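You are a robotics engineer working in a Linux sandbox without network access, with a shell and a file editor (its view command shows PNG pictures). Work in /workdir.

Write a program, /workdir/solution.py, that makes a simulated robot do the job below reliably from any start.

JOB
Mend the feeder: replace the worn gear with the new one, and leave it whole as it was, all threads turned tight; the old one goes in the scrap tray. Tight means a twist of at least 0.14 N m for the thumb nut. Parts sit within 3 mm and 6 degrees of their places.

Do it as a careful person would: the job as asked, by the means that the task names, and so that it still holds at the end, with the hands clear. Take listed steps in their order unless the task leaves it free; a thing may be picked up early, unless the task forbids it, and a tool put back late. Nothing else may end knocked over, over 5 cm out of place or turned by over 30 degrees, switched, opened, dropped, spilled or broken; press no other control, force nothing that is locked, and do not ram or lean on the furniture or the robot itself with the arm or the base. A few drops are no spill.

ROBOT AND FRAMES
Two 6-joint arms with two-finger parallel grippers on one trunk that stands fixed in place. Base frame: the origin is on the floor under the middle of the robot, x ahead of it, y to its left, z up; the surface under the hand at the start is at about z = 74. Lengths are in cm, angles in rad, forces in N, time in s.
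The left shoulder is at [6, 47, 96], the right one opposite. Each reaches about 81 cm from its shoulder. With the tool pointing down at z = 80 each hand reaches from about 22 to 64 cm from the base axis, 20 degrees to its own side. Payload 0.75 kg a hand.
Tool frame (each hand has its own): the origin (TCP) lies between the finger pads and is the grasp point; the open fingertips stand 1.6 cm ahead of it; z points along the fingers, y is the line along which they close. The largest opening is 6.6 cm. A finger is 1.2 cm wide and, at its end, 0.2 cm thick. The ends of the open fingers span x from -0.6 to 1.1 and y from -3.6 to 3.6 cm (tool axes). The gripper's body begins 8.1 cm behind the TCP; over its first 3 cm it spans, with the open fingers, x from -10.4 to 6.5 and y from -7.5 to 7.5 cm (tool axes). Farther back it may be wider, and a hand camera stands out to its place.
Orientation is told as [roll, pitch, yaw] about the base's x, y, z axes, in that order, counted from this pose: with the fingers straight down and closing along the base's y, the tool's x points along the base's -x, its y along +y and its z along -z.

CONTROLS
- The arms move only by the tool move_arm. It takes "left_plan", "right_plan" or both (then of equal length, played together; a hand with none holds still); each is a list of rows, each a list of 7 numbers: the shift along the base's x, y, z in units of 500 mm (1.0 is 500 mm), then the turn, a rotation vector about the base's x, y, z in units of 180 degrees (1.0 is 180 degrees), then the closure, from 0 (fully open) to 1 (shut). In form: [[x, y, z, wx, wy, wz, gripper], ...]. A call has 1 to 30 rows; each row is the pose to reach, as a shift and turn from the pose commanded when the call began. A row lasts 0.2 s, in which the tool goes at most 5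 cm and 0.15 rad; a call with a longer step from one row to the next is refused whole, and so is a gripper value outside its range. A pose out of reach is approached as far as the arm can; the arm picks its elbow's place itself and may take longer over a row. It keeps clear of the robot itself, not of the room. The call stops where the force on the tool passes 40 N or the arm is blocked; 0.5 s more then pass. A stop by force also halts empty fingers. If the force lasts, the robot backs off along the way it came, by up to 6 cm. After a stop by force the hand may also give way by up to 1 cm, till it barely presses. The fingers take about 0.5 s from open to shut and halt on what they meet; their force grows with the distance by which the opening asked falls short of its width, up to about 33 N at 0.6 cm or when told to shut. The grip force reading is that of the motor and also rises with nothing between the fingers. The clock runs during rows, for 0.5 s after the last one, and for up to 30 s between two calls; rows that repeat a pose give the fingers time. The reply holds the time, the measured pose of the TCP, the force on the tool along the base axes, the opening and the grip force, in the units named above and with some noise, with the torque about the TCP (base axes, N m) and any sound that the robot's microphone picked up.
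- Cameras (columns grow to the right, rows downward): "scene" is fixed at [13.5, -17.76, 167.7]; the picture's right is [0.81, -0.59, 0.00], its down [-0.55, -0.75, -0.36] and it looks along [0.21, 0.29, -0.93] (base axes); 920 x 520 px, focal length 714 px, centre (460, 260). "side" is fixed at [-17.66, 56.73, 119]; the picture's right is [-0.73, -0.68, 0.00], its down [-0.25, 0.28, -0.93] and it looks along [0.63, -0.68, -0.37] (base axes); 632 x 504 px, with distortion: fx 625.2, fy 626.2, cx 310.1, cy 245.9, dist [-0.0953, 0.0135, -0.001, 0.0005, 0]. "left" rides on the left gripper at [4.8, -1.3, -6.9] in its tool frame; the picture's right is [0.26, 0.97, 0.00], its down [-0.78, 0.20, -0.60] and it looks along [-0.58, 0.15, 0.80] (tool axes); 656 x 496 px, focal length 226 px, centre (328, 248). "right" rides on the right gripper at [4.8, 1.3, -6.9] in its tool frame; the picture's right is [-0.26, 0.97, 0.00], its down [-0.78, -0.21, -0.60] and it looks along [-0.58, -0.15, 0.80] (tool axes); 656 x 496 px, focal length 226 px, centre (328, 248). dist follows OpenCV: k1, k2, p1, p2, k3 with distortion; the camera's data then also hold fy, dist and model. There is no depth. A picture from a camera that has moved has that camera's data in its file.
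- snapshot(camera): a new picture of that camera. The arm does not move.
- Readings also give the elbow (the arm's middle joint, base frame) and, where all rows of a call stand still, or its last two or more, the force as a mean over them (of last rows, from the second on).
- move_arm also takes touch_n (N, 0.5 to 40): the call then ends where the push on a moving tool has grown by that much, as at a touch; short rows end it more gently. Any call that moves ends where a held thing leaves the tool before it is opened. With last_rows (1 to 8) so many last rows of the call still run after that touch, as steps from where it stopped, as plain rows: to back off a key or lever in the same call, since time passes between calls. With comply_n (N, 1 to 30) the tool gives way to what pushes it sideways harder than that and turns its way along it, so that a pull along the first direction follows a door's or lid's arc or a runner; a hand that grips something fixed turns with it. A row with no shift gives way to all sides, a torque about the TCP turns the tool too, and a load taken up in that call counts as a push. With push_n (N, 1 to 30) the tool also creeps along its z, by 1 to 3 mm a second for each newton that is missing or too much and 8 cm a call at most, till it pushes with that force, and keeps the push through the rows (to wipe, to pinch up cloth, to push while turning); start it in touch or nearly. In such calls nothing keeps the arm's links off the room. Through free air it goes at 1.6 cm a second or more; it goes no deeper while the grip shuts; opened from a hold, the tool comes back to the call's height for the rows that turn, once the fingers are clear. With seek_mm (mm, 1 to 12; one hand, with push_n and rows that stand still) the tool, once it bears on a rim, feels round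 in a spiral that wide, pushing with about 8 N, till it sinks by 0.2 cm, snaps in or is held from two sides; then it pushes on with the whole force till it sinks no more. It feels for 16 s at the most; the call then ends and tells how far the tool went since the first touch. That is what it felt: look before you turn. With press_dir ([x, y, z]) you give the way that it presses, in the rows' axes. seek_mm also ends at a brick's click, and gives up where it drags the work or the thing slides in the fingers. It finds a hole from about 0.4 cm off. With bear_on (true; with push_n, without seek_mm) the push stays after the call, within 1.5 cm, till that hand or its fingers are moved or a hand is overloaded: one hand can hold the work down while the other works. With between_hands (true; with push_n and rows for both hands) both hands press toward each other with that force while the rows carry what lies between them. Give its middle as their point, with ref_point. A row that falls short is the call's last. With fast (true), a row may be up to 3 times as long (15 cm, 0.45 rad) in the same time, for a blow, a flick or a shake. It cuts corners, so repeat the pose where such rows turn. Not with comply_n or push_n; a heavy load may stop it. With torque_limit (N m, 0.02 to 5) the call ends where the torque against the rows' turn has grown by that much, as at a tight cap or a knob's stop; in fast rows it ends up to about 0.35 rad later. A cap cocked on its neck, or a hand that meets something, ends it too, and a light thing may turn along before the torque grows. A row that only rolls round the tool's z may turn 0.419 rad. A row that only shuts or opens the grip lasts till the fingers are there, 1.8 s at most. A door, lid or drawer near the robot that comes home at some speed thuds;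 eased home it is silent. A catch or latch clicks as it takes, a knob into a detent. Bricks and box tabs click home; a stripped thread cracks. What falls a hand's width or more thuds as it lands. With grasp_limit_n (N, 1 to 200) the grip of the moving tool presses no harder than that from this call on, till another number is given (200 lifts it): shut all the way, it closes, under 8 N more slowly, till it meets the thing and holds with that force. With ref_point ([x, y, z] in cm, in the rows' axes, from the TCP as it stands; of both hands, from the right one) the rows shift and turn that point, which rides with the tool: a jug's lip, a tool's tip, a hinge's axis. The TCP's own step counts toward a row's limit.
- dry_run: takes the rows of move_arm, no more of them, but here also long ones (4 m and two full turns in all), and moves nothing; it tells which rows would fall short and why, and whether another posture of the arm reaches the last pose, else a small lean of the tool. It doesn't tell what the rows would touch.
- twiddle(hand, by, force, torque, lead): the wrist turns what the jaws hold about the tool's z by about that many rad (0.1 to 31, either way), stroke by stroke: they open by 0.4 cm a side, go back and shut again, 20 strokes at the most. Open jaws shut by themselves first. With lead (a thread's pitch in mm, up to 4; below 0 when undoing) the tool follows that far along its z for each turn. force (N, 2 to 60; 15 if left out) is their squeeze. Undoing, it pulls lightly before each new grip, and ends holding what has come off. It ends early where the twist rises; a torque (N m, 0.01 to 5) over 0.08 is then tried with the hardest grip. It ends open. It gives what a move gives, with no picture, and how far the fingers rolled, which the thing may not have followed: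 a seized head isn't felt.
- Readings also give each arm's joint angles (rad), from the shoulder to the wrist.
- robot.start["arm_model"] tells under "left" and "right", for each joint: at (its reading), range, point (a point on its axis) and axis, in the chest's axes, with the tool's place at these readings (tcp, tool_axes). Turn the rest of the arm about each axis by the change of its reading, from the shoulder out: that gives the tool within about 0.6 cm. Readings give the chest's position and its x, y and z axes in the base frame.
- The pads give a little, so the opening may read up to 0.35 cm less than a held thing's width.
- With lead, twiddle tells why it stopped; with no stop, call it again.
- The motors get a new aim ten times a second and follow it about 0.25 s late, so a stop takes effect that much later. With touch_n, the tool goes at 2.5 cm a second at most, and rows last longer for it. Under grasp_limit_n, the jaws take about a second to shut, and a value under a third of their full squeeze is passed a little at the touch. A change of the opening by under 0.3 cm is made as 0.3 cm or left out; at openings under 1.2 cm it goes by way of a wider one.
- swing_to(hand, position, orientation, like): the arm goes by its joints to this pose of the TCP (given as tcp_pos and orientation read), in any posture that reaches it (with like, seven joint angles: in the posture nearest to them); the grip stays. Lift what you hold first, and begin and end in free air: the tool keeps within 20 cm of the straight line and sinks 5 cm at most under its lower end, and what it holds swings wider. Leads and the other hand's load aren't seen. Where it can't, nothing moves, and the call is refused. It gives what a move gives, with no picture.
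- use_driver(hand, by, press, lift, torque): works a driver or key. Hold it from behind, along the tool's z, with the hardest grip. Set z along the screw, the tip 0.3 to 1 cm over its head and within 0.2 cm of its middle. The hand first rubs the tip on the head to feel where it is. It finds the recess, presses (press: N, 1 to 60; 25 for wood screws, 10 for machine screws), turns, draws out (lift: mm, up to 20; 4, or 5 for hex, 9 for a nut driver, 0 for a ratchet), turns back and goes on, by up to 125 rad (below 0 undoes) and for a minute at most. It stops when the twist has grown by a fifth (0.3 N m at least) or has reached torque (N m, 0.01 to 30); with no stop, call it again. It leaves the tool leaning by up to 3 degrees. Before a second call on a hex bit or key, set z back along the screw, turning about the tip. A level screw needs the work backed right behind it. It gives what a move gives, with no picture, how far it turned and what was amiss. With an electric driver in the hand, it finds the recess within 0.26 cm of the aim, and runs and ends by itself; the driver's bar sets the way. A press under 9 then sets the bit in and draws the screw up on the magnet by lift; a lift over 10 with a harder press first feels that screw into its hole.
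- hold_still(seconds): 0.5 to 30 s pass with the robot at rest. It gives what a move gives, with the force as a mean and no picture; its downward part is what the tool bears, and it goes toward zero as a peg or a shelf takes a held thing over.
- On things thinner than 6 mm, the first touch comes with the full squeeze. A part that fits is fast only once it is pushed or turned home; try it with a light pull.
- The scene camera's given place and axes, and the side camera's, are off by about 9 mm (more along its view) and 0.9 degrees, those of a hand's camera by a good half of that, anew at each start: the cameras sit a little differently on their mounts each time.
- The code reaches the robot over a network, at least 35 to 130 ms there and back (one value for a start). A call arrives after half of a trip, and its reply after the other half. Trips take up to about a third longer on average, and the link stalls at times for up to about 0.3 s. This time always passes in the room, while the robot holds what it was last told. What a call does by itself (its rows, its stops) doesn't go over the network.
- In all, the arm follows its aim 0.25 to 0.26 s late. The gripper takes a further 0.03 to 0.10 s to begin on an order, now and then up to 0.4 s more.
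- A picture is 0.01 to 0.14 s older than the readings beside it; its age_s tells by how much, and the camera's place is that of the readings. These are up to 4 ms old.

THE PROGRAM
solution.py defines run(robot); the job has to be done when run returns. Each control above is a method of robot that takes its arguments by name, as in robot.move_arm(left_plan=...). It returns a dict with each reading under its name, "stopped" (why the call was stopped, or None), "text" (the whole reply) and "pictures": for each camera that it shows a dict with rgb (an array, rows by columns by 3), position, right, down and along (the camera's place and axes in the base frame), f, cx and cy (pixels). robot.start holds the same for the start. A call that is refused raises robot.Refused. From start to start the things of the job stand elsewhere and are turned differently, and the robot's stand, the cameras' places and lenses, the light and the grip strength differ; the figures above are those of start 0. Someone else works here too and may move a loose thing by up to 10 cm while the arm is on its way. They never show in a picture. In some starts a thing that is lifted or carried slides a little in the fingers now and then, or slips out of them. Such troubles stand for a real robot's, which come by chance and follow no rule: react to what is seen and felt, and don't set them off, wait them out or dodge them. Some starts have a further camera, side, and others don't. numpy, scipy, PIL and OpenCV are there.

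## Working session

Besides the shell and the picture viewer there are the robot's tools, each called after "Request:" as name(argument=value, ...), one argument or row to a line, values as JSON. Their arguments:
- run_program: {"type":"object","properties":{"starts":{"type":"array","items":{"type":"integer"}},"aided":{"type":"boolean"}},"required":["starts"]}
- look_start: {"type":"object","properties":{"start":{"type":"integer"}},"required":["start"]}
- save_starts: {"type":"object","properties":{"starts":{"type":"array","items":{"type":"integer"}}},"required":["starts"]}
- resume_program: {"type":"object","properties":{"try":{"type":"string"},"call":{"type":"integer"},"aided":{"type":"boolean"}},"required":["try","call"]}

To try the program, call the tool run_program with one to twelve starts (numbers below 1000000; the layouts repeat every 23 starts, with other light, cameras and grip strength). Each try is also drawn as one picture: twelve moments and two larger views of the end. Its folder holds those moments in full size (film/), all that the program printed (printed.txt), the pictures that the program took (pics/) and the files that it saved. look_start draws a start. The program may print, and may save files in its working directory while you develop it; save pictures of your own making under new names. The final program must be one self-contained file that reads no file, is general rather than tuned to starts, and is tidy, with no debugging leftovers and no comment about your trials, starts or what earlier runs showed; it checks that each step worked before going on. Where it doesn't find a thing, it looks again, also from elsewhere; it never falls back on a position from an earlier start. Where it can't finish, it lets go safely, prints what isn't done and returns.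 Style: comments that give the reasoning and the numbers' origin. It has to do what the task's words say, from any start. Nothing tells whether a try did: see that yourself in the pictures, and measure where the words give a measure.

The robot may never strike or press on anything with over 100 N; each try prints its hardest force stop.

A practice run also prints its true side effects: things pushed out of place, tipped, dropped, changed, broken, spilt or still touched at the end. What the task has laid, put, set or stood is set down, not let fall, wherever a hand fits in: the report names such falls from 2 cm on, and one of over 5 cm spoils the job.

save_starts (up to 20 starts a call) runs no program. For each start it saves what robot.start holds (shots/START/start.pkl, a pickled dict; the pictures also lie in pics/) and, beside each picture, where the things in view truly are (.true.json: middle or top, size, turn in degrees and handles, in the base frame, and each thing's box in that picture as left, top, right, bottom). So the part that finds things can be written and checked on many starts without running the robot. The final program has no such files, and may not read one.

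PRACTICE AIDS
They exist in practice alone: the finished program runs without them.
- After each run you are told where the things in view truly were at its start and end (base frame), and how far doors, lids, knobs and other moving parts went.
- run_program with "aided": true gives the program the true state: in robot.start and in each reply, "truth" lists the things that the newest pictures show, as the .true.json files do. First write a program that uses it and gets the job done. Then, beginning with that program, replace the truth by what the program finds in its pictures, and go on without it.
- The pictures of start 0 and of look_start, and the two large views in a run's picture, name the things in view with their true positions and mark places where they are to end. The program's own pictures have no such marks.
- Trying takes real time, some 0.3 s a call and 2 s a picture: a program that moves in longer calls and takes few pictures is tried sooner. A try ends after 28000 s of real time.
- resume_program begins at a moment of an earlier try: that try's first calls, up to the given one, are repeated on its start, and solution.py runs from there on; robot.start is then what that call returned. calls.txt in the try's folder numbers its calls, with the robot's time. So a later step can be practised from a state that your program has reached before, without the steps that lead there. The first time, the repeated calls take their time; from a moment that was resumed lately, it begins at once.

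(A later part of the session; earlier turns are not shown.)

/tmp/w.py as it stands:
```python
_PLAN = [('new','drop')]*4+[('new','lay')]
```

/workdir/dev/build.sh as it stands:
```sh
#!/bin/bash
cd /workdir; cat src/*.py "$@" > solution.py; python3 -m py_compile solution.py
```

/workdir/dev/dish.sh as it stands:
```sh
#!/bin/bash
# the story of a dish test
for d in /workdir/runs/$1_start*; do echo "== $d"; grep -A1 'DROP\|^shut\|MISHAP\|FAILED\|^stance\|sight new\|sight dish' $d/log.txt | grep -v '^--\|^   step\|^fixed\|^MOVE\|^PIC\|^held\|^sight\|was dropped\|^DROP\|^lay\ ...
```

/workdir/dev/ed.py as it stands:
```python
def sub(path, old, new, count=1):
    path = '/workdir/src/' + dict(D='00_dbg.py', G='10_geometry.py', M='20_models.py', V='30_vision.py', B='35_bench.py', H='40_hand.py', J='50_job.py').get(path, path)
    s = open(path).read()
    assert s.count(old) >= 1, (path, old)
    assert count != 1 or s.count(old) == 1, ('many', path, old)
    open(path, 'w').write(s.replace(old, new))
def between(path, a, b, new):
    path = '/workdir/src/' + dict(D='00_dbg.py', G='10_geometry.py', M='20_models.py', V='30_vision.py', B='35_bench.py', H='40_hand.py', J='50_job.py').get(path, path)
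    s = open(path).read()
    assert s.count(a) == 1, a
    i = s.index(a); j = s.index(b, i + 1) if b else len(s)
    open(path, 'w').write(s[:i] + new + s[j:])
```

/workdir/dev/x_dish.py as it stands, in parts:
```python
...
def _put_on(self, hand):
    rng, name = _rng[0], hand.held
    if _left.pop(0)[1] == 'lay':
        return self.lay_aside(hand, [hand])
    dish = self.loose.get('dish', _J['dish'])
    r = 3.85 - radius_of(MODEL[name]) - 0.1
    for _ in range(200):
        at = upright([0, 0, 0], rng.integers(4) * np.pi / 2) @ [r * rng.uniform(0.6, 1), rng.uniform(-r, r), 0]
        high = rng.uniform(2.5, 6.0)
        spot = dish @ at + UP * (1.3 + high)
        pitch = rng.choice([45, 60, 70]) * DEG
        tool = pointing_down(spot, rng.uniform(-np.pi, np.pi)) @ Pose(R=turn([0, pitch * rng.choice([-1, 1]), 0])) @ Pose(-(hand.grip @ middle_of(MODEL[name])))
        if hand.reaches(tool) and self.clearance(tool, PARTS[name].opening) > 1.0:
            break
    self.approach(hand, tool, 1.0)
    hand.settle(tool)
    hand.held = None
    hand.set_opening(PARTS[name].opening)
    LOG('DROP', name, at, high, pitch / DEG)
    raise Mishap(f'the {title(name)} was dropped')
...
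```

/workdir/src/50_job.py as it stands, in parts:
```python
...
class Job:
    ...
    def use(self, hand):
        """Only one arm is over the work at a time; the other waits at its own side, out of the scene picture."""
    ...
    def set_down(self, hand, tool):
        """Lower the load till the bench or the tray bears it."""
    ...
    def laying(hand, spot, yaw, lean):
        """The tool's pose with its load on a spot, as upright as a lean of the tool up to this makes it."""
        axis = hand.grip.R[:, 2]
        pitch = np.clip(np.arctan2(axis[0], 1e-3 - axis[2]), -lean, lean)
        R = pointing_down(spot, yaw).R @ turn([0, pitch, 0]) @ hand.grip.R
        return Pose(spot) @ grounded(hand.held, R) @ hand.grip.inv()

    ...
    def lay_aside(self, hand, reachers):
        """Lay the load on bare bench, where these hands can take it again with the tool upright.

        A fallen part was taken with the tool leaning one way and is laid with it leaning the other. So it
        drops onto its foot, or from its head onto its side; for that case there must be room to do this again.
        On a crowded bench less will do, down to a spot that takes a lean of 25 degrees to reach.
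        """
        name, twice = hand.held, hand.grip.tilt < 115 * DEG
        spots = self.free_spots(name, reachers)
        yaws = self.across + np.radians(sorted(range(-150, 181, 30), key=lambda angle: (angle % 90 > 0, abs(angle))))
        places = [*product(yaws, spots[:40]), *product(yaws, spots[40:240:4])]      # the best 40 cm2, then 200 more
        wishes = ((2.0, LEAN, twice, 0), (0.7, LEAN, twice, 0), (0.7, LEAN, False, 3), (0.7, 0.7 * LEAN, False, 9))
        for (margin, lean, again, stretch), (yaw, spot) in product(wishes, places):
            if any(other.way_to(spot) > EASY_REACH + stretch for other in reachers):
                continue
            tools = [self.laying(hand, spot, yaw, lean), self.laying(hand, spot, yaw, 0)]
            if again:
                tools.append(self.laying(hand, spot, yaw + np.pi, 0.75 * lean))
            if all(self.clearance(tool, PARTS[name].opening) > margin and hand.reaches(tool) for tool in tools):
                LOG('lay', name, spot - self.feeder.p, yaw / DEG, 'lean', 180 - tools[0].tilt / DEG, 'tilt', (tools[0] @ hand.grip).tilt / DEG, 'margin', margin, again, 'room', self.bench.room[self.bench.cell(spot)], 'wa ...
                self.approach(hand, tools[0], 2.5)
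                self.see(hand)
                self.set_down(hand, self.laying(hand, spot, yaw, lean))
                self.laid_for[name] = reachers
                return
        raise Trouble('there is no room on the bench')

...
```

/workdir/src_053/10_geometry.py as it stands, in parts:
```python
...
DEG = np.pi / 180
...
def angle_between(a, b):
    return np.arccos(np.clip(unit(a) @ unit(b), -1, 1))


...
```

```bash
cd /workdir/dev; python3 - <<'EOF'
from ed import *
sub('J', "np.arctan2(axis[0], 1e-3 - axis[2])", "np.arctan2(axis[0], abs(axis[1]) - axis[2])")
sub('J', '''        """The tool's pose with its load on a spot, as upright as a lean of the tool up to this makes it."""
''', '''        """The tool's pose with its load on a spot, as upright as a lean of the tool up to this makes it.

        For a load that is held by its ends, leaning is of no use.
        """
''')
sub('J', '''                self.set_down(hand, self.laying(hand, spot, yaw, lean))
                self.laid_for[name] = reachers
                return
''', '''                tool = self.laying(hand, spot, yaw, lean)
                if angle_between(tool.R[:, 2], tools[0].R[:, 2]) < 10 * DEG:    # else the room must be checked anew
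                    self.set_down(hand, tool)
                    self.laid_for[name] = reachers
                return
''')
EOF
cd ..; awk 'length>120 && !/#dbg/ {print FILENAME": "FNR}' src/[1-5]*.py; grep -h "^held" runs/052*/log.txt | awk '{print $2}' | sort | uniq -c; echo "_PLAN = [('new','lay')]+[('wheel','drop')]*3+[('wheel','lay')]+[('nut','drop')]*3+[('nut','lay')]" > /tmp/w.py; sed -i 's/high = rng.uniform(2.5, 6.0)/high = rng.uniform(2.0, 4.5)/; s/pitch = rng.choice(\[45, 60, 70\])/pitch = rng.choice([0, 30, 45, 60])/' dev/x_dish.py; dev/build.sh /tmp/w.py dev/x_dish.py; sed -i 's/sight new/sight new\\|sight nut\\|sight wheel/; s/s\/TRUE new\/N\/g/s\/TRUE \/\/g/' dev/dish.sh
```

```text
     25 cover
     19 new
     24 nut
     26 wheel
      7 worn
```

Request:
run_program(
  starts=[2064,2066,2067,2061],
  aided=true,
)

```text
start 2064: the program ran to its end; ended at 931 s after 643 calls; force stops 0; side effects: none; picture: runs/057_start2064/film.png
truly, at the start (base frame, cm): new gear middle [32.7, 19.2, 75.4], turned -60.0 degrees; feeder cover middle [41.0, 10.0, 81.6], turned -90.0 degrees; thumb nut middle [41.0, 6.7, 82.7], turned -90.0 degrees; feed wheel middle [41.0, 10.0, 83.2], turned -90.0 degrees; worn gear middle [41.0, 10.0, 80.0], turned -90.0 degrees; scrap tray top [45.5, -1.1, 74.4], turned -65.0 degrees; scrap tray middle [45.5, -1.1, 75.1], turned -65.0 degrees; spares dish middle [32.7, 19.2, 74.6], turned -60.0 degrees; blue fuse middle [37.5, 40.2, 75.8], turned -90.0 degrees; terminal block middle [43.0, 40.2, 75.8], turned -90.0 degrees; red fuse middle [37.5, 45.8, 75.8], turned -90.0 degrees; memory card middle [48.5, 43.0, 76.2], turned -90.0 degrees; module stand middle [43.0, 43.0, 74.7], turned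 -90.0 degrees; terminal block middle [43.0, 45.8, 75.8], turned -90.0 degrees; feeder leaflet middle [66.4, 12.4, 87.3], turned -90.0 degrees
truly, at the end (base frame, cm): new gear middle [29.4, 8.5, 75.0], turned -45.0 degrees; feeder cover middle [41.0, 10.0, 81.6], turned -90.0 degrees; thumb nut middle [41.9, 22.1, 74.7], turned -77.0 degrees; feed wheel middle [30.3, 1.7, 74.8], turned -168.0 degrees; worn gear middle [41.0, 10.0, 80.0], turned -90.0 degrees; scrap tray top [45.5, -1.1, 74.4], turned -65.0 degrees; red fuse middle [37.5, 45.8, 75.8], turned -90.0 degrees; blue fuse middle [37.5, 40.2, 75.8], turned -90.0 degrees; terminal block middle [43.0, 45.8, 75.8], turned -90.0 degrees; terminal block middle [43.0, 40.2, 75.8], turned -90.0 degrees; module stand middle [43.0, 43.0, 74.7], turned -90.0 degrees; memory card middle [48.5, 43.0, 76.2], turned -90.0 degrees; fan bridge middle [27.0, 64.0, 74.7], turned -87.0 degrees; spares dish middle [32.7, 19.0, 74.6], turned -60.0 degrees; printer controller middle [43.5, 64.0, 76.5], turned -90.0 degrees
Trying again: the feed wheel was dropped.
Trying again: the fingers have no proper hold of the feed wheel.
Trying again: the fingers have no proper hold of the feed wheel.
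Trying again: the feed wheel is not where it was.
Trying again: the feed wheel is not to be seen.
Trying again: the fingers have no proper hold of the feed wheel.
Trying again: the fingers have no proper hold of the feed wheel.
Trying again: the fingers have no proper hold of the feed wheel.
Trying again: the feed wheel is not to be seen.
Trying again: the feed wheel was dropped.
Trying again: the feed wheel was dropped.
Trying again: the thumb nut was dropped.
Trying again: the thumb nut was dropped.
Trying again: the thumb nut was dropped.

start 2066: the program ran to its end; ended at 804 s after 590 calls; force stops 0; side effects: none; picture: runs/057_start2066/film.png
truly, at the start (base frame, cm): new gear middle [35.1, 22.7, 75.4], turned -53.0 degrees; feeder cover middle [46.0, 10.0, 81.6], turned -90.0 degrees; thumb nut middle [46.0, 6.7, 82.7], turned -90.0 degrees; feed wheel middle [46.0, 10.0, 83.2], turned -90.0 degrees; worn gear middle [46.0, 10.0, 80.0], turned -90.0 degrees; scrap tray top [33.5, 7.7, 74.4], turned 58.0 degrees; blue fuse middle [42.5, 40.2, 75.8], turned -90.0 degrees; terminal block middle [48.0, 40.2, 75.8], turned -90.0 degrees; red fuse middle [42.5, 45.8, 75.8], turned -90.0 degrees; scrap tray middle [33.5, 7.7, 75.1], turned 58.0 degrees; spares dish middle [35.1, 22.7, 74.6], turned -53.0 degrees; terminal block middle [48.0, 45.8, 75.8], turned -90.0 degrees; memory card middle [53.5, 43.0, 76.2], turned -90.0 degrees; module stand middle [48.0, 43.0, 74.7], turned -90.0 degrees; feeder leaflet middle [64.0, 9.2, 87.3], turned -92.0 degrees; printer controller middle [48.5, 64.0, 76.5], turned -90.0 degrees
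truly, at the end (base frame, cm): new gear middle [45.5, 24.4, 75.0], turned -53.0 degrees; feeder cover middle [46.0, 10.0, 81.6], turned -90.0 degrees; thumb nut middle [31.4, 32.3, 74.7], turned -141.0 degrees; feed wheel middle [43.6, 30.3, 74.8], turned 121.0 degrees; worn gear middle [46.0, 10.0, 80.0], turned -90.0 degrees; scrap tray top [33.5, 7.7, 74.4], turned 58.0 degrees; red fuse middle [42.5, 45.8, 75.8], turned -90.0 degrees; blue fuse middle [42.5, 40.2, 75.8], turned -90.0 degrees; terminal block middle [48.0, 45.8, 75.8], turned -90.0 degrees; terminal block middle [48.0, 40.2, 75.8], turned -90.0 degrees; module stand middle [48.0, 43.0, 74.7], turned -90.0 degrees; spares dish middle [36.7, 24.4, 74.6], turned -63.0 degrees; memory card middle [53.5, 43.0, 76.2], turned -90.0 degrees
Trying again: the feed wheel was dropped.
Trying again: the feed wheel was dropped.
Trying again: the feed wheel was dropped.
Trying again: the thumb nut was dropped.
Trying again: the thumb nut was dropped.
Trying again: the thumb nut was dropped.
Trying again: the thumb nut is not where it was.

start 2067: the program ran to its end; ended at 1143 s after 827 calls; force stops 0; side effects: none; picture: runs/057_start2067/film.png
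truly, at the start (base frame, cm): new gear middle [35.3, 14.2, 75.4], turned -120.0 degrees; feeder cover middle [46.0, 10.0, 81.6], turned -90.0 degrees; thumb nut middle [46.0, 6.7, 82.7], turned -90.0 degrees; feed wheel middle [46.0, 10.0, 83.2], turned -90.0 degrees; worn gear middle [46.0, 10.0, 80.0], turned -90.0 degrees; scrap tray top [51.8, -1.9, 74.4], turned -93.0 degrees; spares dish middle [35.3, 14.2, 74.6], turned -120.0 degrees; blue fuse middle [42.5, 40.2, 75.8], turned -90.0 degrees; scrap tray middle [51.8, -1.9, 75.1], turned -93.0 degrees; terminal block middle [48.0, 40.2, 75.8], turned -90.0 degrees; red fuse middle [42.5, 45.8, 75.8], turned -90.0 degrees; module stand middle [48.0, 43.0, 74.7], turned -90.0 degrees; terminal block middle [48.0, 45.8, 75.8], turned -90.0 degrees; memory card middle [53.5, 43.0, 76.2], turned -90.0 degrees; feeder leaflet middle [68.6, 2.8, 87.3], turned -91.0 degrees
truly, at the end (base frame, cm): new gear middle [34.9, 3.7, 75.0], turned -120.0 degrees; feeder cover middle [46.0, 10.0, 81.6], turned -90.0 degrees; thumb nut middle [46.0, 6.7, 82.7], turned -90.0 degrees; feed wheel middle [44.6, 24.7, 74.8], turned 91.0 degrees; worn gear middle [46.0, 10.0, 80.0], turned -90.0 degrees; scrap tray top [51.8, -1.9, 74.4], turned -93.0 degrees; red fuse middle [42.5, 45.8, 75.8], turned -90.0 degrees; blue fuse middle [42.5, 40.2, 75.8], turned -90.0 degrees; terminal block middle [48.0, 45.8, 75.8], turned -90.0 degrees; terminal block middle [48.0, 40.2, 75.8], turned -90.0 degrees; fan bridge middle [32.0, 64.0, 74.7], turned -87.0 degrees; module stand middle [48.0, 43.0, 74.7], turned -90.0 degrees; memory card middle [53.5, 43.0, 76.2], turned -90.0 degrees; printer controller middle [48.5, 64.0,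 76.5], turned -90.0 degrees; spares dish middle [35.4, 14.0, 74.6], turned -120.0 degrees
Trying again: the feed wheel was dropped.
Trying again: the fingers have no proper hold of the feed wheel.
Trying again: the fingers have no proper hold of the feed wheel.
Trying again: the feed wheel is not to be seen.
Trying again: the fingers have no proper hold of the feed wheel.
Trying again: the feed wheel was dropped.
Trying again: the fingers have no proper hold of the feed wheel.
Trying again: the feed wheel was dropped.
Not finished: all tries to put on 5 the feed wheel have failed.
Not done: put on 5 the feed wheel

start 2061: the program ran to its end; ended at 845 s after 624 calls; force stops 0; side effects: none; picture: runs/057_start2061/film.png
truly, at the start (base frame, cm): new gear middle [27.8, 19.8, 75.4], turned -103.0 degrees; feeder cover middle [36.0, 10.0, 81.6], turned -90.0 degrees; thumb nut middle [36.0, 6.7, 82.7], turned -90.0 degrees; feed wheel middle [36.0, 10.0, 83.2], turned -90.0 degrees; worn gear middle [36.0, 10.0, 80.0], turned -90.0 degrees; scrap tray top [37.1, -6.3, 74.4], turned -55.0 degrees; terminal block middle [38.0, 40.2, 75.8], turned -90.0 degrees; blue fuse middle [32.5, 40.2, 75.8], turned -90.0 degrees; spares dish middle [27.8, 19.8, 74.6], turned -103.0 degrees; memory card middle [43.5, 43.0, 76.2], turned -90.0 degrees; feeder leaflet middle [59.0, 15.4, 87.3], turned -87.0 degrees; module stand middle [38.0, 43.0, 74.7], turned -90.0 degrees; terminal block middle [38.0, 45.8, 75.8], turned -90.0 degrees; red fuse middle [32.5, 45.8, 75.8], turned -90.0 degrees; scrap tray middle [37.1, -6.3, 75.1], turned -55.0 degrees; printer controller middle [38.5, 64.0, 76.5], turned -90.0 degrees
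truly, at the end (base frame, cm): new gear middle [26.5, 1.1, 75.0], turned -57.0 degrees; feeder cover middle [36.0, 10.0, 81.6], turned -90.0 degrees; thumb nut middle [26.6, 26.8, 74.7], turned -130.0 degrees; feed wheel middle [38.6, 22.9, 74.8], turned 132.0 degrees; worn gear middle [36.0, 10.0, 80.0], turned -90.0 degrees; scrap tray top [37.1, -6.3, 74.4], turned -55.0 degrees; red fuse middle [32.5, 45.8, 75.8], turned -90.0 degrees; blue fuse middle [32.5, 40.2, 75.8], turned -90.0 degrees; terminal block middle [38.0, 45.8, 75.8], turned -90.0 degrees; terminal block middle [38.0, 40.2, 75.8], turned -90.0 degrees; module stand middle [38.0, 43.0, 74.7], turned -90.0 degrees; memory card middle [43.5, 43.0, 76.2], turned -90.0 degrees; fan bridge middle [22.0, 64.0, 74.7], turned -87.0 degrees; printer controller middle [38.5, 64.0, 76.5], turned -90.0 degrees; spares dish middle [26.7, 17.1, 74.6], turned -64.0 degrees
Trying again: the feed wheel was dropped.
Trying again: the feed wheel was dropped.
Trying again: the feed wheel was dropped.
Trying again: the thumb nut was dropped.
Trying again: the thumb nut was dropped.
Trying again: the thumb nut was dropped.
Trying again: the thumb nut is not where it was.
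Trying again: the thumb nut is not where it was.
```

```bash
cd /workdir; show(){ grep -A1 'DROP\|^shut\|MISHAP\|FAILED\|^stance\|^spot [wn]\|^sight [wnd]\|REPLAN' runs/057_start$1/log.txt | grep -v '^--\|^   step\|^fixed\|^MOVE\|^PIC\|^held\|was dropped\|^lay\|^DRY\|   way' | sed 's/ off .* w / w /; s/ q2.*//; s/ est tilt.*//; s/^ *//; s/ moved.*//; s/  */ /g' | cut -c1-110; }; show 2064 | sed -n '18,110p'; echo ======; show 2067 | tail -50
```

```text
TRUE wheel [-5.9 7.9 0.4] est-true [-0.43 0.38 0. ] yaw 5.00 tilt 0
stance wheel yaw -90.39 lean 0.00 to axis 0.00 room 0.58 cost 5.52
spot wheel 1.51 tilt 0.00 [-5.8 7.99 0.37]
TRUE wheel [-5.9 7.9 0.4] est-true [ 0.1 0.09 -0.03] yaw 5.00 tilt 0
spot wheel 1.38 tilt 0.00 [-5.79 7.97 0.32]
TRUE wheel [-5.9 7.9 0.4] est-true [ 0.11 0.07 -0.08] yaw 5.00 tilt 0
shut #96 p [-5.78 7.68 1.5 ] w 2.59
MISHAP the fingers have no proper hold of the feed wheel #96
sight dish ['0.77 [-8.12 9.19]', '0.77 [-8.12 9.18]', '0.77 [-8.12 9.19]', '0.77 [-8.12 9.18]']
TRUE dish [-8.3 9.1 -0. ] est-true [0.19 0.09 0. ] yaw -60.00 tilt 0
sight wheel ['0.65 [-5.64 7.96]', '0.56 [-5.47 7.32]', '0.50 [-5.64 7.96]', '0.50 [-5.64 7.96]', '0.41 [-5.33 
TRUE wheel [-5.8 7.9 0.4] est-true [0.03 0.07 0. ] yaw 5.00 tilt 0
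stance wheel yaw -30.39 lean 0.00 to axis 0.00 room 0.25 cost 8.55
spot wheel 1.60 tilt 0.00 [-5.75 7.96 0.37]
TRUE wheel [-5.8 7.9 0.4] est-true [ 0.05 0.06 -0.03] yaw 5.00 tilt 0
spot wheel 1.41 tilt 0.00 [-5.76 7.97 0.38]
TRUE wheel [-5.8 7.9 0.4] est-true [ 0.04 0.07 -0.02] yaw 5.00 tilt 0
shut #121 p [-5.59 7.86 1.43] w 2.70
MISHAP the fingers have no proper hold of the feed wheel #121
sight dish ['0.76 [-8.11 9.19]', '0.76 [-8.11 9.18]', '0.76 [-8.11 9.19]', '0.76 [-8.11 9.19]']
TRUE dish [-8.3 9.1 -0. ] est-true [0.19 0.09 0. ] yaw -60.00 tilt 0
sight wheel ['0.54 [-6.36 8.52]', '0.46 [-6.36 8.52]', '0.34 [-5.68 8.04]', '0.34 [-5.68 8.04]', '0.31 [-7.84 
TRUE wheel [-5.8 8. 0.4] est-true [-0.15 -0.16 0. ] yaw 5.00 tilt 0
stance wheel yaw 164.61 lean 0.00 to axis 0.00 room 0.25 cost 9.33
spot wheel 1.22 tilt 0.00 [-5.55 7.86 0.43]
TRUE wheel [-5.8 8. 0.4] est-true [ 0.25 -0.14 0.03] yaw 5.00 tilt 0
spot wheel 0.95 tilt 0.00 [-5.58 7.9 0.41]
TRUE wheel [-5.8 8. 0.4] est-true [ 0.22 -0.1 0.01] yaw 5.00 tilt 0
MISHAP the feed wheel is not where it was #140
sight dish ['0.77 [-8.1 9.19]', '0.77 [-8.11 9.18]', '0.77 [-8.12 9.18]', '0.77 [-8.11 9.19]']
TRUE dish [-8.3 9.1 -0. ] est-true [0.2 0.09 0. ] yaw -60.00 tilt 0
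sight wheel ['0.41 [-6.34 8.54]', '0.32 [-6.35 8.5 ]', '0.31 [-8.24 8.1 ]', '0.26 [-7.34 8.46]', '0.19 [-5.68 
sight wheel ['0.16 [-5.64 8.02]', '0.16 [-5.65 8.02]']
sight wheel ['0.28 [-4.39 10.1 ]', '0.05 [-5.75 7.89]', '0.04 [-5.74 7.89]', '0.00 [ 7.29 -28.9 ]', '-0.00 [ 7
sight wheel ['0.23 [-5.73 8.08]', '0.22 [-5.71 8.09]']
MISHAP the feed wheel is not to be seen #156
sight dish ['0.76 [-8.11 9.19]', '0.76 [-8.1 9.19]', '0.76 [-8.12 9.18]', '0.75 [-8.11 9.18]']
TRUE dish [-8.3 9.1 -0. ] est-true [0.19 0.09 0. ] yaw -60.00 tilt 0
sight wheel ['0.80 [-5.67 8.03]', '0.75 [-6.34 8.47]', '0.65 [-5.67 8.03]', '0.65 [-5.67 8.03]', '0.60 [-7.17 
TRUE wheel [-5.8 8. 0.4] est-true [-0. 0.03 0. ] yaw 5.00 tilt 0
stance wheel yaw -90.39 lean 0.00 to axis 0.00 room 0.25 cost 7.48
spot wheel 1.51 tilt 0.00 [-5.77 8.01 0.37]
TRUE wheel [-5.8 8. 0.4] est-true [ 0.03 0.01 -0.03] yaw 5.00 tilt 0
spot wheel 1.44 tilt 0.00 [-5.77 8. 0.36]
TRUE wheel [-5.8 8. 0.4] est-true [ 0.03 0. -0.04] yaw 5.00 tilt 0
shut #180 p [-5.76 7.73 1.44] w 2.67
MISHAP the fingers have no proper hold of the feed wheel #180
sight dish ['0.76 [-8.11 9.19]', '0.76 [-8.11 9.18]', '0.76 [-8.12 9.18]', '0.76 [-8.11 9.18]']
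TRUE dish [-8.3 9.1 -0. ] est-true [0.19 0.09 0. ] yaw -60.00 tilt 0
sight wheel ['0.54 [-6.31 8.4 ]', '0.53 [-6.3 8.39]', '0.49 [-5.66 8.02]', '0.49 [-5.66 8.03]', '0.45 [-7.81 8
TRUE wheel [-5.8 8. 0.4] est-true [-0.05 -0.24 0. ] yaw 5.00 tilt 0
stance wheel yaw -30.39 lean 0.00 to axis 0.00 room 0.25 cost 8.55
spot wheel 1.55 tilt 0.00 [-5.76 8.03 0.38]
TRUE wheel [-5.8 8. 0.4] est-true [ 0.04 0.03 -0.02] yaw 5.00 tilt 0
spot wheel 1.40 tilt 0.00 [-5.81 8.02 0.42]
TRUE wheel [-5.8 8. 0.4] est-true [-0.01 0.02 0.02] yaw 5.00 tilt 0
shut #205 p [-5.49 7.93 1.43] w 2.70
MISHAP the fingers have no proper hold of the feed wheel #205
sight dish ['0.76 [-8.11 9.19]', '0.76 [-8.11 9.19]', '0.76 [-8.11 9.18]', '0.76 [-8.11 9.18]']
TRUE dish [-8.2 9.1 -0. ] est-true [0.09 0.09 0. ] yaw -60.00 tilt 0
sight wheel ['0.57 [-5.56 7.48]', '0.53 [-5.63 8.05]', '0.50 [-8.74 9.41]', '0.39 [-5.62 8.04]', '0.38 [-5.63 
TRUE wheel [-5.8 8. 0.4] est-true [-0.39 0.21 0. ] yaw 5.00 tilt 0
stance wheel yaw -150.39 lean 0.00 to axis 0.00 room 0.23 cost 8.66
spot wheel 1.13 tilt 0.00 [-5.69 8.04 0.31]
TRUE wheel [-5.8 8. 0.4] est-true [ 0.11 0.04 -0.09] yaw 5.00 tilt 0
spot wheel 1.38 tilt 0.00 [-5.72 8.07 0.33]
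TRUE wheel [-5.8 8. 0.4] est-true [ 0.08 0.07 -0.07] yaw 5.00 tilt 0
shut #231 p [-5.96 7.99 1.5 ] w 2.62
MISHAP the fingers have no proper hold of the feed wheel #231
sight dish ['0.76 [-8.11 9.18]', '0.76 [-8.11 9.17]', '0.76 [-8.11 9.18]', '0.76 [-8.27 9.43]']
TRUE dish [-8.2 9.1 -0. ] est-true [0.09 0.08 0. ] yaw -60.00 tilt 0
sight wheel ['0.41 [-5.71 7.5 ]', '0.39 [-5.74 8. ]', '0.27 [-5.62 8.31]', '0.26 [-7.87 8.24]', '0.26 [-5.74 8
sight wheel ['0.26 [-5.72 8.04]', '0.26 [-5.72 8.04]']
sight wheel ['0.30 [-4.57 10.39]', '0.14 [-5.8 7.92]', '0.11 [-5.82 7.91]', '-0.04 [ 7.07 -28.9 ]', '-0.05 [ 7
sight wheel ['0.29 [-5.82 8.13]', '0.28 [-5.81 8.09]']
MISHAP the feed wheel is not to be seen #248
sight dish ['0.76 [-8.11 9.18]', '0.76 [-8.11 9.18]', '0.76 [-8.11 9.18]', '0.76 [-8.11 9.18]']
TRUE dish [-8.2 9.1 -0. ] est-true [0.09 0.08 0. ] yaw -60.00 tilt 0
sight wheel ['0.86 [-5.75 7.53]', '0.83 [-5.76 7.99]', '0.71 [-5.75 7.99]', '0.68 [-5.76 7.99]', '0.55 [-5.44 
TRUE wheel [-5.9 8. 0.4] est-true [-0.4 0.31 0. ] yaw 7.00 tilt 0
stance wheel yaw -90.39 lean 0.00 to axis 0.00 room 0.54 cost 5.76
spot wheel 1.43 tilt 0.00 [-5.83 8.01 0.36]
TRUE wheel [-5.9 8. 0.4] est-true [ 0.07 0.01 -0.04] yaw 7.00 tilt 0
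spot wheel 1.42 tilt 0.00 [-5.83 8.04 0.37]
TRUE wheel [-5.9 8. 0.4] est-true [ 0.07 0.04 -0.03] yaw 7.00 tilt 0
shut #274 p [-5.89 7.92 1.27] w 3.05
DROP wheel [ 1.05 -2. 0. ] 3.69 30.00
sight dish ['0.76 [-8.11 9.17]', '0.76 [-8.11 9.17]', '0.76 [-8.11 9.17]', '0.76 [-8.11 9.17]']
TRUE dish [-8.2 9.1 -0. ] est-true [0.09 0.07 0. ] yaw -60.00 tilt 0
sight wheel ['1.01 [-7.01 9.42]', '1.01 [-7. 9.42]', '1.01 [-7. 9.42]', '0.82 [-7.01 9.42]', '0.82 [-7.01 9.42
TRUE wheel [-7.1 9.4 0.4] est-true [-0.03 0.02 0. ] yaw -5.00 tilt 0
stance wheel yaw -120.39 lean 0.00 to axis 0.00 room 0.90 cost 4.12
spot wheel 1.13 tilt 0.00 [-7. 9.52 0.3 ]
======
TRUE wheel [-1.6 14.3 -0. ] est-true [ 0.02 0.05 -0.05] yaw 68.00 tilt 180
stance wheel yaw 179.96 lean 38.00 to axis 142.00 room 1.92 cost 24.20
spot wheel 1.61 tilt 180.00 [-1.64 14.37 1.51]
TRUE wheel [-1.6 14.3 -0. ] est-true [-0.04 0.07 -0.09] yaw 68.00 tilt 180
spot wheel 1.43 tilt 180.00 [-1.61 14.4 1.57]
TRUE wheel [-1.6 14.3 -0. ] est-true [-0.01 0.1 -0.03] yaw 68.00 tilt 180
shut #624 p [-2.22 14.35 0.74] w 3.04
spot wheel 1.64 tilt 180.00 [-1.26 14.49 1.57]
TRUE wheel [-1.3 14.4 -0. ] est-true [ 0.04 0.09 -0.03] yaw 60.00 tilt 180
stance wheel yaw 179.96 lean 38.00 to axis 142.00 room 1.93 cost 24.20
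spot wheel 1.56 tilt 180.00 [-1.27 14.52 1.55]
TRUE wheel [-1.3 14.4 -0. ] est-true [ 0.03 0.12 -0.05] yaw 60.00 tilt 180
spot wheel 1.43 tilt 180.00 [-1.36 14.5 1.53]
TRUE wheel [-1.3 14.4 -0. ] est-true [-0.06 0.1 -0.07] yaw 60.00 tilt 180
shut #660 p [-1.83 14.46 0.71] w 3.04
spot wheel 1.62 tilt 180.00 [-1.15 14.81 1.57]
TRUE wheel [-1.2 14.7 -0. ] est-true [ 0.05 0.11 -0.03] yaw 70.00 tilt 180
stance wheel yaw 179.96 lean 38.00 to axis 142.00 room 1.93 cost 24.20
spot wheel 1.55 tilt 180.00 [-1.2 14.82 1.52]
TRUE wheel [-1.2 14.7 -0. ] est-true [ 0. 0.12 -0.08] yaw 70.00 tilt 180
spot wheel 1.41 tilt 180.00 [-1.22 14.83 1.56]
TRUE wheel [-1.2 14.7 -0. ] est-true [-0.02 0.13 -0.04] yaw 70.00 tilt 180
shut #695 p [-1.78 14.88 0.63] w 3.04
spot wheel 1.63 tilt 180.00 [-1.3 14.43 1.56]
TRUE wheel [-1.3 14.4 -0. ] est-true [-0. 0.03 -0.04] yaw 64.00 tilt 180
stance wheel yaw 179.96 lean 38.00 to axis 142.00 room 1.93 cost 24.20
spot wheel 1.57 tilt 180.00 [-1.33 14.44 1.55]
TRUE wheel [-1.3 14.4 -0. ] est-true [-0.03 0.04 -0.05] yaw 64.00 tilt 180
spot wheel 1.35 tilt 180.00 [-1.39 14.46 1.55]
TRUE wheel [-1.3 14.4 -0. ] est-true [-0.09 0.06 -0.05] yaw 64.00 tilt 180
shut #732 p [-1.91 14.5 0.64] w 3.04
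spot wheel 1.61 tilt 180.00 [-1.1 15.15 1.58]
TRUE wheel [-1.1 15.1 -0. ] est-true [ 0. 0.05 -0.02] yaw 86.00 tilt 180
stance wheel yaw 179.96 lean 38.00 to axis 142.00 room 1.95 cost 24.20
spot wheel 1.60 tilt 180.00 [-1.09 15.18 1.54]
TRUE wheel [-1.1 15.1 -0. ] est-true [ 0.01 0.08 -0.06] yaw 86.00 tilt 180
spot wheel 1.42 tilt 180.00 [-1.12 15.15 1.57]
TRUE wheel [-1.1 15.1 -0. ] est-true [-0.02 0.05 -0.03] yaw 86.00 tilt 180
shut #768 p [-1.64 15.16 0.63] w 3.07
spot wheel 1.63 tilt 180.00 [-1.23 14.85 1.55]
TRUE wheel [-1.3 14.8 -0. ] est-true [ 0.07 0.05 -0.05] yaw 96.00 tilt 180
stance wheel yaw 179.96 lean 38.00 to axis 142.00 room 1.91 cost 24.20
spot wheel 1.53 tilt 180.00 [-1.27 14.87 1.53]
TRUE wheel [-1.3 14.8 -0. ] est-true [ 0.03 0.07 -0.07] yaw 96.00 tilt 180
spot wheel 1.38 tilt 180.00 [-1.31 14.85 1.55]
TRUE wheel [-1.3 14.8 -0. ] est-true [-0.01 0.05 -0.05] yaw 96.00 tilt 180
shut #804 p [-1.73 14.76 0.72] w 3.07
spot wheel 1.66 tilt 180.00 [-1.34 14.7 1.55]
TRUE wheel [-1.4 14.7 -0. ] est-true [ 0.06 -0. -0.05] yaw 91.00 tilt 180
FAILED all tries to put on 5 the feed wheel have failed
```

```bash
cd /workdir; show(){ grep -A1 'DROP\|^shut\|MISHAP\|FAILED\|^stance\|^spot [wn]\|^sight [wnd]\|REPLAN' runs/057_start$1/log.txt | grep -v '^--\|^   step\|^fixed\|^MOVE\|^PIC\|^held\|was dropped\|^lay\|^DRY\|   way' | sed 's/ off .* w / w /; s/ q2.*//; s/ est tilt.*//; s/^ *//; s/ moved.*//; s/  */ /g' | cut -c1-110; }; show 2061 | awk '/DROP nut/{f=1} f' | head -120
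```

```text
DROP nut [ 2.04 -0.86 0. ] 2.14 0.00
sight dish ['0.74 [-9.51 7.36]', '0.74 [-9.38 7.08]', '0.74 [-9.54 7.34]', '0.31 [-12.71 15.63]', '0.28 [-12.7
TRUE dish [-9.3 7.1 -0. ] est-true [-0.21 0.26 0. ] yaw -64.00 tilt 0
sight nut ['0.85 [-3.26 14. ]', '0.85 [-3.26 13.99]', '0.69 [-3.26 13.99]', '0.69 [-3.26 14. ]', '0.35 [-16.25
TRUE nut [-3.1 13.6 0.01] est-true [-0.16 0.4 -0.01] yaw -72.00 tilt 180
stance nut yaw -90.90 lean 0.00 to axis 0.00 room 1.50 cost 0.02
spot nut 1.28 tilt 180.00 [-2.95 13.73 1.45]
TRUE nut [-3.1 13.6 0.01] est-true [0.15 0.13 0.06] yaw -72.00 tilt 180
REPLAN True -8.75 0.15
stance nut yaw -90.90 lean 38.00 to axis 142.00 room 1.63 cost 24.20
spot nut 1.56 tilt 180.00 [-3.02 13.86 1.55]
TRUE nut [-3.1 13.6 0.01] est-true [0.08 0.26 0.16] yaw -72.00 tilt 180
spot nut 1.25 tilt 180.00 [-3.02 13.89 1.55]
TRUE nut [-3.1 13.6 0.01] est-true [0.08 0.29 0.16] yaw -72.00 tilt 180
shut #343 p [-2.83 13.36 0.93] w 2.04
spot nut 1.04 tilt 90.00 [ 0.18 20.79 1.06]
TRUE nut [ 0.6 20.3 0.41] est-true [ 0.27 0.47 -0.04] yaw 89.00 tilt 90
stance nut yaw -1.36 lean 19.00 to axis 71.00 room 2.52 cost 14.31
spot nut 1.23 tilt 90.00 [ 0.11 20.56 1.01]
TRUE nut [ 0.6 20.3 0.41] est-true [ 0.2 0.23 -0.09] yaw 89.00 tilt 90
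spot nut 1.44 tilt 90.00 [ 0.11 20.57 0.98]
TRUE nut [ 0.6 20.3 0.41] est-true [ 0.2 0.24 -0.12] yaw 89.00 tilt 90
shut #379 p [ 1.02 20.52 0.47] w 2.05
spot nut 1.56 tilt 0.00 [-0.93 19.1 0.02]
TRUE nut [-1.3 18.9 0.01] est-true [0.37 0.2 0.01] yaw 13.00 tilt 0
stance nut yaw -0.90 lean 0.00 to axis 0.00 room 2.39 cost 0.00
spot nut 1.95 tilt 0.00 [-0.98 19.01 0.03]
TRUE nut [-1.3 18.9 0.01] est-true [0.32 0.11 0.02] yaw 13.00 tilt 0
spot nut 1.95 tilt 0.00 [-0.98 19.04 0.04]
TRUE nut [-1.3 18.9 0.01] est-true [0.32 0.14 0.03] yaw 13.00 tilt 0
shut #414 p [-0.66 19.06 0.48] w 2.05
DROP nut [-1.34 -2.73 0. ] 4.08 0.00
sight dish ['0.80 [-9.37 7.36]', '0.77 [-9.46 7.33]', '0.72 [-9.39 7.04]', '0.35 [-12.78 0.49]', '0.29 [-12.71
TRUE dish [-9.3 7.1 -0. ] est-true [-0.07 0.26 0. ] yaw -64.00 tilt 0
sight nut ['0.84 [-9.55 5.02]', '0.84 [-9.57 5.04]', '0.51 [-9.57 4.03]', '0.51 [-9.57 4.03]', '0.41 [-10.22 5
TRUE nut [-9.5 3.9 0.41] est-true [-0.19 0.59 -0.01] yaw -40.00 tilt 0
stance nut yaw -60.90 lean 0.00 to axis 0.00 room 0.66 cost 6.11
spot nut 1.47 tilt 0.00 [-9.53 4.05 0.45]
TRUE nut [-9.5 3.9 0.41] est-true [-0.03 0.15 0.04] yaw -40.00 tilt 0
spot nut 1.49 tilt 0.00 [-9.54 4.03 0.47]
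TRUE nut [-9.5 3.9 0.41] est-true [-0.04 0.13 0.06] yaw -40.00 tilt 0
shut #445 p [-9.35 3.75 1.36] w 2.04
DROP nut [ 2.42 -2.46 0. ] 2.76 0.00
sight dish ['0.80 [-9.4 7.43]', '0.76 [-9.48 7.35]', '0.75 [-9.39 7.1 ]', '0.30 [-12.8 -2.18]', '0.29 [-12.7 1
TRUE dish [-9.3 7.1 -0. ] est-true [-0.1 0.33 0. ] yaw -64.00 tilt 0
sight nut ['0.89 [-8.56 9.59]', '0.80 [-7.98 8.73]', '0.80 [-7.98 8.73]', '0.71 [-8.93 9.28]', '0.32 [-16.25 1
TRUE nut [-7.9 8.4 0.41] est-true [-0.49 0.73 -0.01] yaw 65.00 tilt 180
stance nut yaw -0.90 lean 0.00 to axis 0.00 room 0.72 cost 4.66
spot nut 1.57 tilt 180.00 [-7.78 8.6 1.82]
TRUE nut [-7.9 8.4 0.41] est-true [0.12 0.2 0.03] yaw 65.00 tilt 180
REPLAN True -9.58 0.15
stance nut yaw 29.10 lean 28.50 to axis 151.50 room 0.87 cost 29.82
spot nut 1.72 tilt 180.00 [-7.71 8.55 1.81]
TRUE nut [-7.9 8.4 0.41] est-true [0.19 0.15 0.02] yaw 65.00 tilt 180
spot nut 1.57 tilt 180.00 [-7.63 8.55 1.78]
TRUE nut [-7.9 8.4 0.41] est-true [ 0.27 0.15 -0.01] yaw 65.00 tilt 180
shut #487 p [-7.26 8.81 0.91] w 2.05
spot nut 1.21 tilt 90.00 [-1.24 15.87 1.03]
TRUE nut [-2.2 15.8 0.41] est-true [ 0.27 0.03 -0.07] yaw 92.00 tilt 90
stance nut yaw -177.14 lean 19.00 to axis 71.00 room 2.23 cost 14.31
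spot nut 1.25 tilt 90.00 [-1.28 15.81 1.06]
TRUE nut [-2.2 15.8 0.41] est-true [ 0.23 -0. -0.04] yaw 92.00 tilt 90
spot nut 0.91 tilt 90.00 [-1.3 15.64 1.11]
TRUE nut [-2.2 15.8 0.41] est-true [ 0.21 -0.19 0.01] yaw 92.00 tilt 90
MISHAP the thumb nut is not where it was #517
sight dish ['0.85 [-9.26 7.15]', '0.80 [-9.39 7.41]', '0.77 [-9.5 7.4]', '0.30 [-12.71 15.5 ]', '0.30 [-12.8 -
TRUE dish [-9.3 7.1 -0. ] est-true [0.04 0.05 0. ] yaw -64.00 tilt 0
sight nut ['0.81 [-1.37 16.32]', '0.81 [-1.37 16.32]', '0.60 [-2.29 16.21]', '0.60 [-2.31 16.21]', '0.46 [-11.
TRUE nut [-2.2 15.8 0.41] est-true [ 0.27 0.49 -0.41] yaw 92.00 tilt 90
stance nut yaw -0.90 lean 0.00 to axis 0.00 room 2.25 cost 0.00
spot nut 1.27 tilt 90.00 [-1.18 15.96 1.04]
TRUE nut [-2.2 15.8 0.41] est-true [ 0.33 0.15 -0.06] yaw 92.00 tilt 90
REPLAN True -5.91 0.15
stance nut yaw 1.34 lean 19.00 to axis 71.00 room 2.03 cost 14.31
spot nut 0.74 tilt 90.00 [-2.17 15.03 1.02]
TRUE nut [-2.2 15.8 0.41] est-true [ 0.15 -0.09 -0.08] yaw 92.00 tilt 90
MISHAP the thumb nut is not where it was #533
sight dish ['0.80 [-9.39 7.42]', '0.77 [-9.5 7.4]', '0.72 [-9.39 7.08]', '0.30 [-12.8 -1.77]', '0.29 [-12.71 1
TRUE dish [-9.3 7.1 -0. ] est-true [-0.09 0.32 0. ] yaw -64.00 tilt 0
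sight nut ['0.66 [-1.37 16.32]', '0.66 [-1.37 16.32]', '0.46 [-2.32 16.21]', '0.44 [-2.31 16.23]', '0.32 [-16.
TRUE nut [-2.2 15.8 0.41] est-true [ 0.27 0.49 -0.41] yaw 92.00 tilt 90
stance nut yaw -60.90 lean 0.00 to axis 0.00 room 2.20 cost 1.05
spot nut 1.23 tilt 90.00 [-1.2 15.87 1. ]
TRUE nut [-2.2 15.8 0.41] est-true [ 0.31 0.07 -0.1 ] yaw 92.00 tilt 90
REPLAN True -8.50 0.15
stance nut yaw -179.81 lean 19.00 to axis 71.00 room 2.19 cost 19.31
spot nut 1.24 tilt 90.00 [-1.29 15.7 1.02]
TRUE nut [-2.2 15.8 0.41] est-true [ 0.22 -0.11 -0.08] yaw 92.00 tilt 90
spot nut 1.16 tilt 90.00 [-1.32 15.82 0.96]
TRUE nut [-2.2 15.8 0.41] est-true [ 0.19 0. -0.14] yaw 92.00 tilt 90
shut #563 p [-2.11 15.85 0.42] w 2.08
spot nut 1.31 tilt 0.00 [ 2.87 20.23 -0.01]
TRUE nut [ 2.8 20.2 0.01] est-true [ 0.07 0.03 -0.02] yaw 170.00 tilt 0
stance nut yaw -150.90 lean 0.00 to axis 0.00 room 2.38 cost 0.00
spot nut 1.44 tilt 0.00 [ 3.01 20.27 0. ]
TRUE nut [ 2.8 20.2 0.01] est-true [ 0.21 0.07 -0.01] yaw 170.00 tilt 0
spot nut 1.43 tilt 0.00 [ 2.92 20.21 -0.07]
TRUE nut [ 2.8 20.2 0.01] est-true [ 0.12 0.01 -0.08] yaw 170.00 tilt 0
shut #603 p [ 2.59 20.04 0.32] w 2.08
spot nut 1.35 tilt 0.00 [-9.12 16.99 0.07]
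TRUE nut [-9.4 16.8 0.01] est-true [0.28 0.19 0.06] yaw -130.00 tilt 0
```

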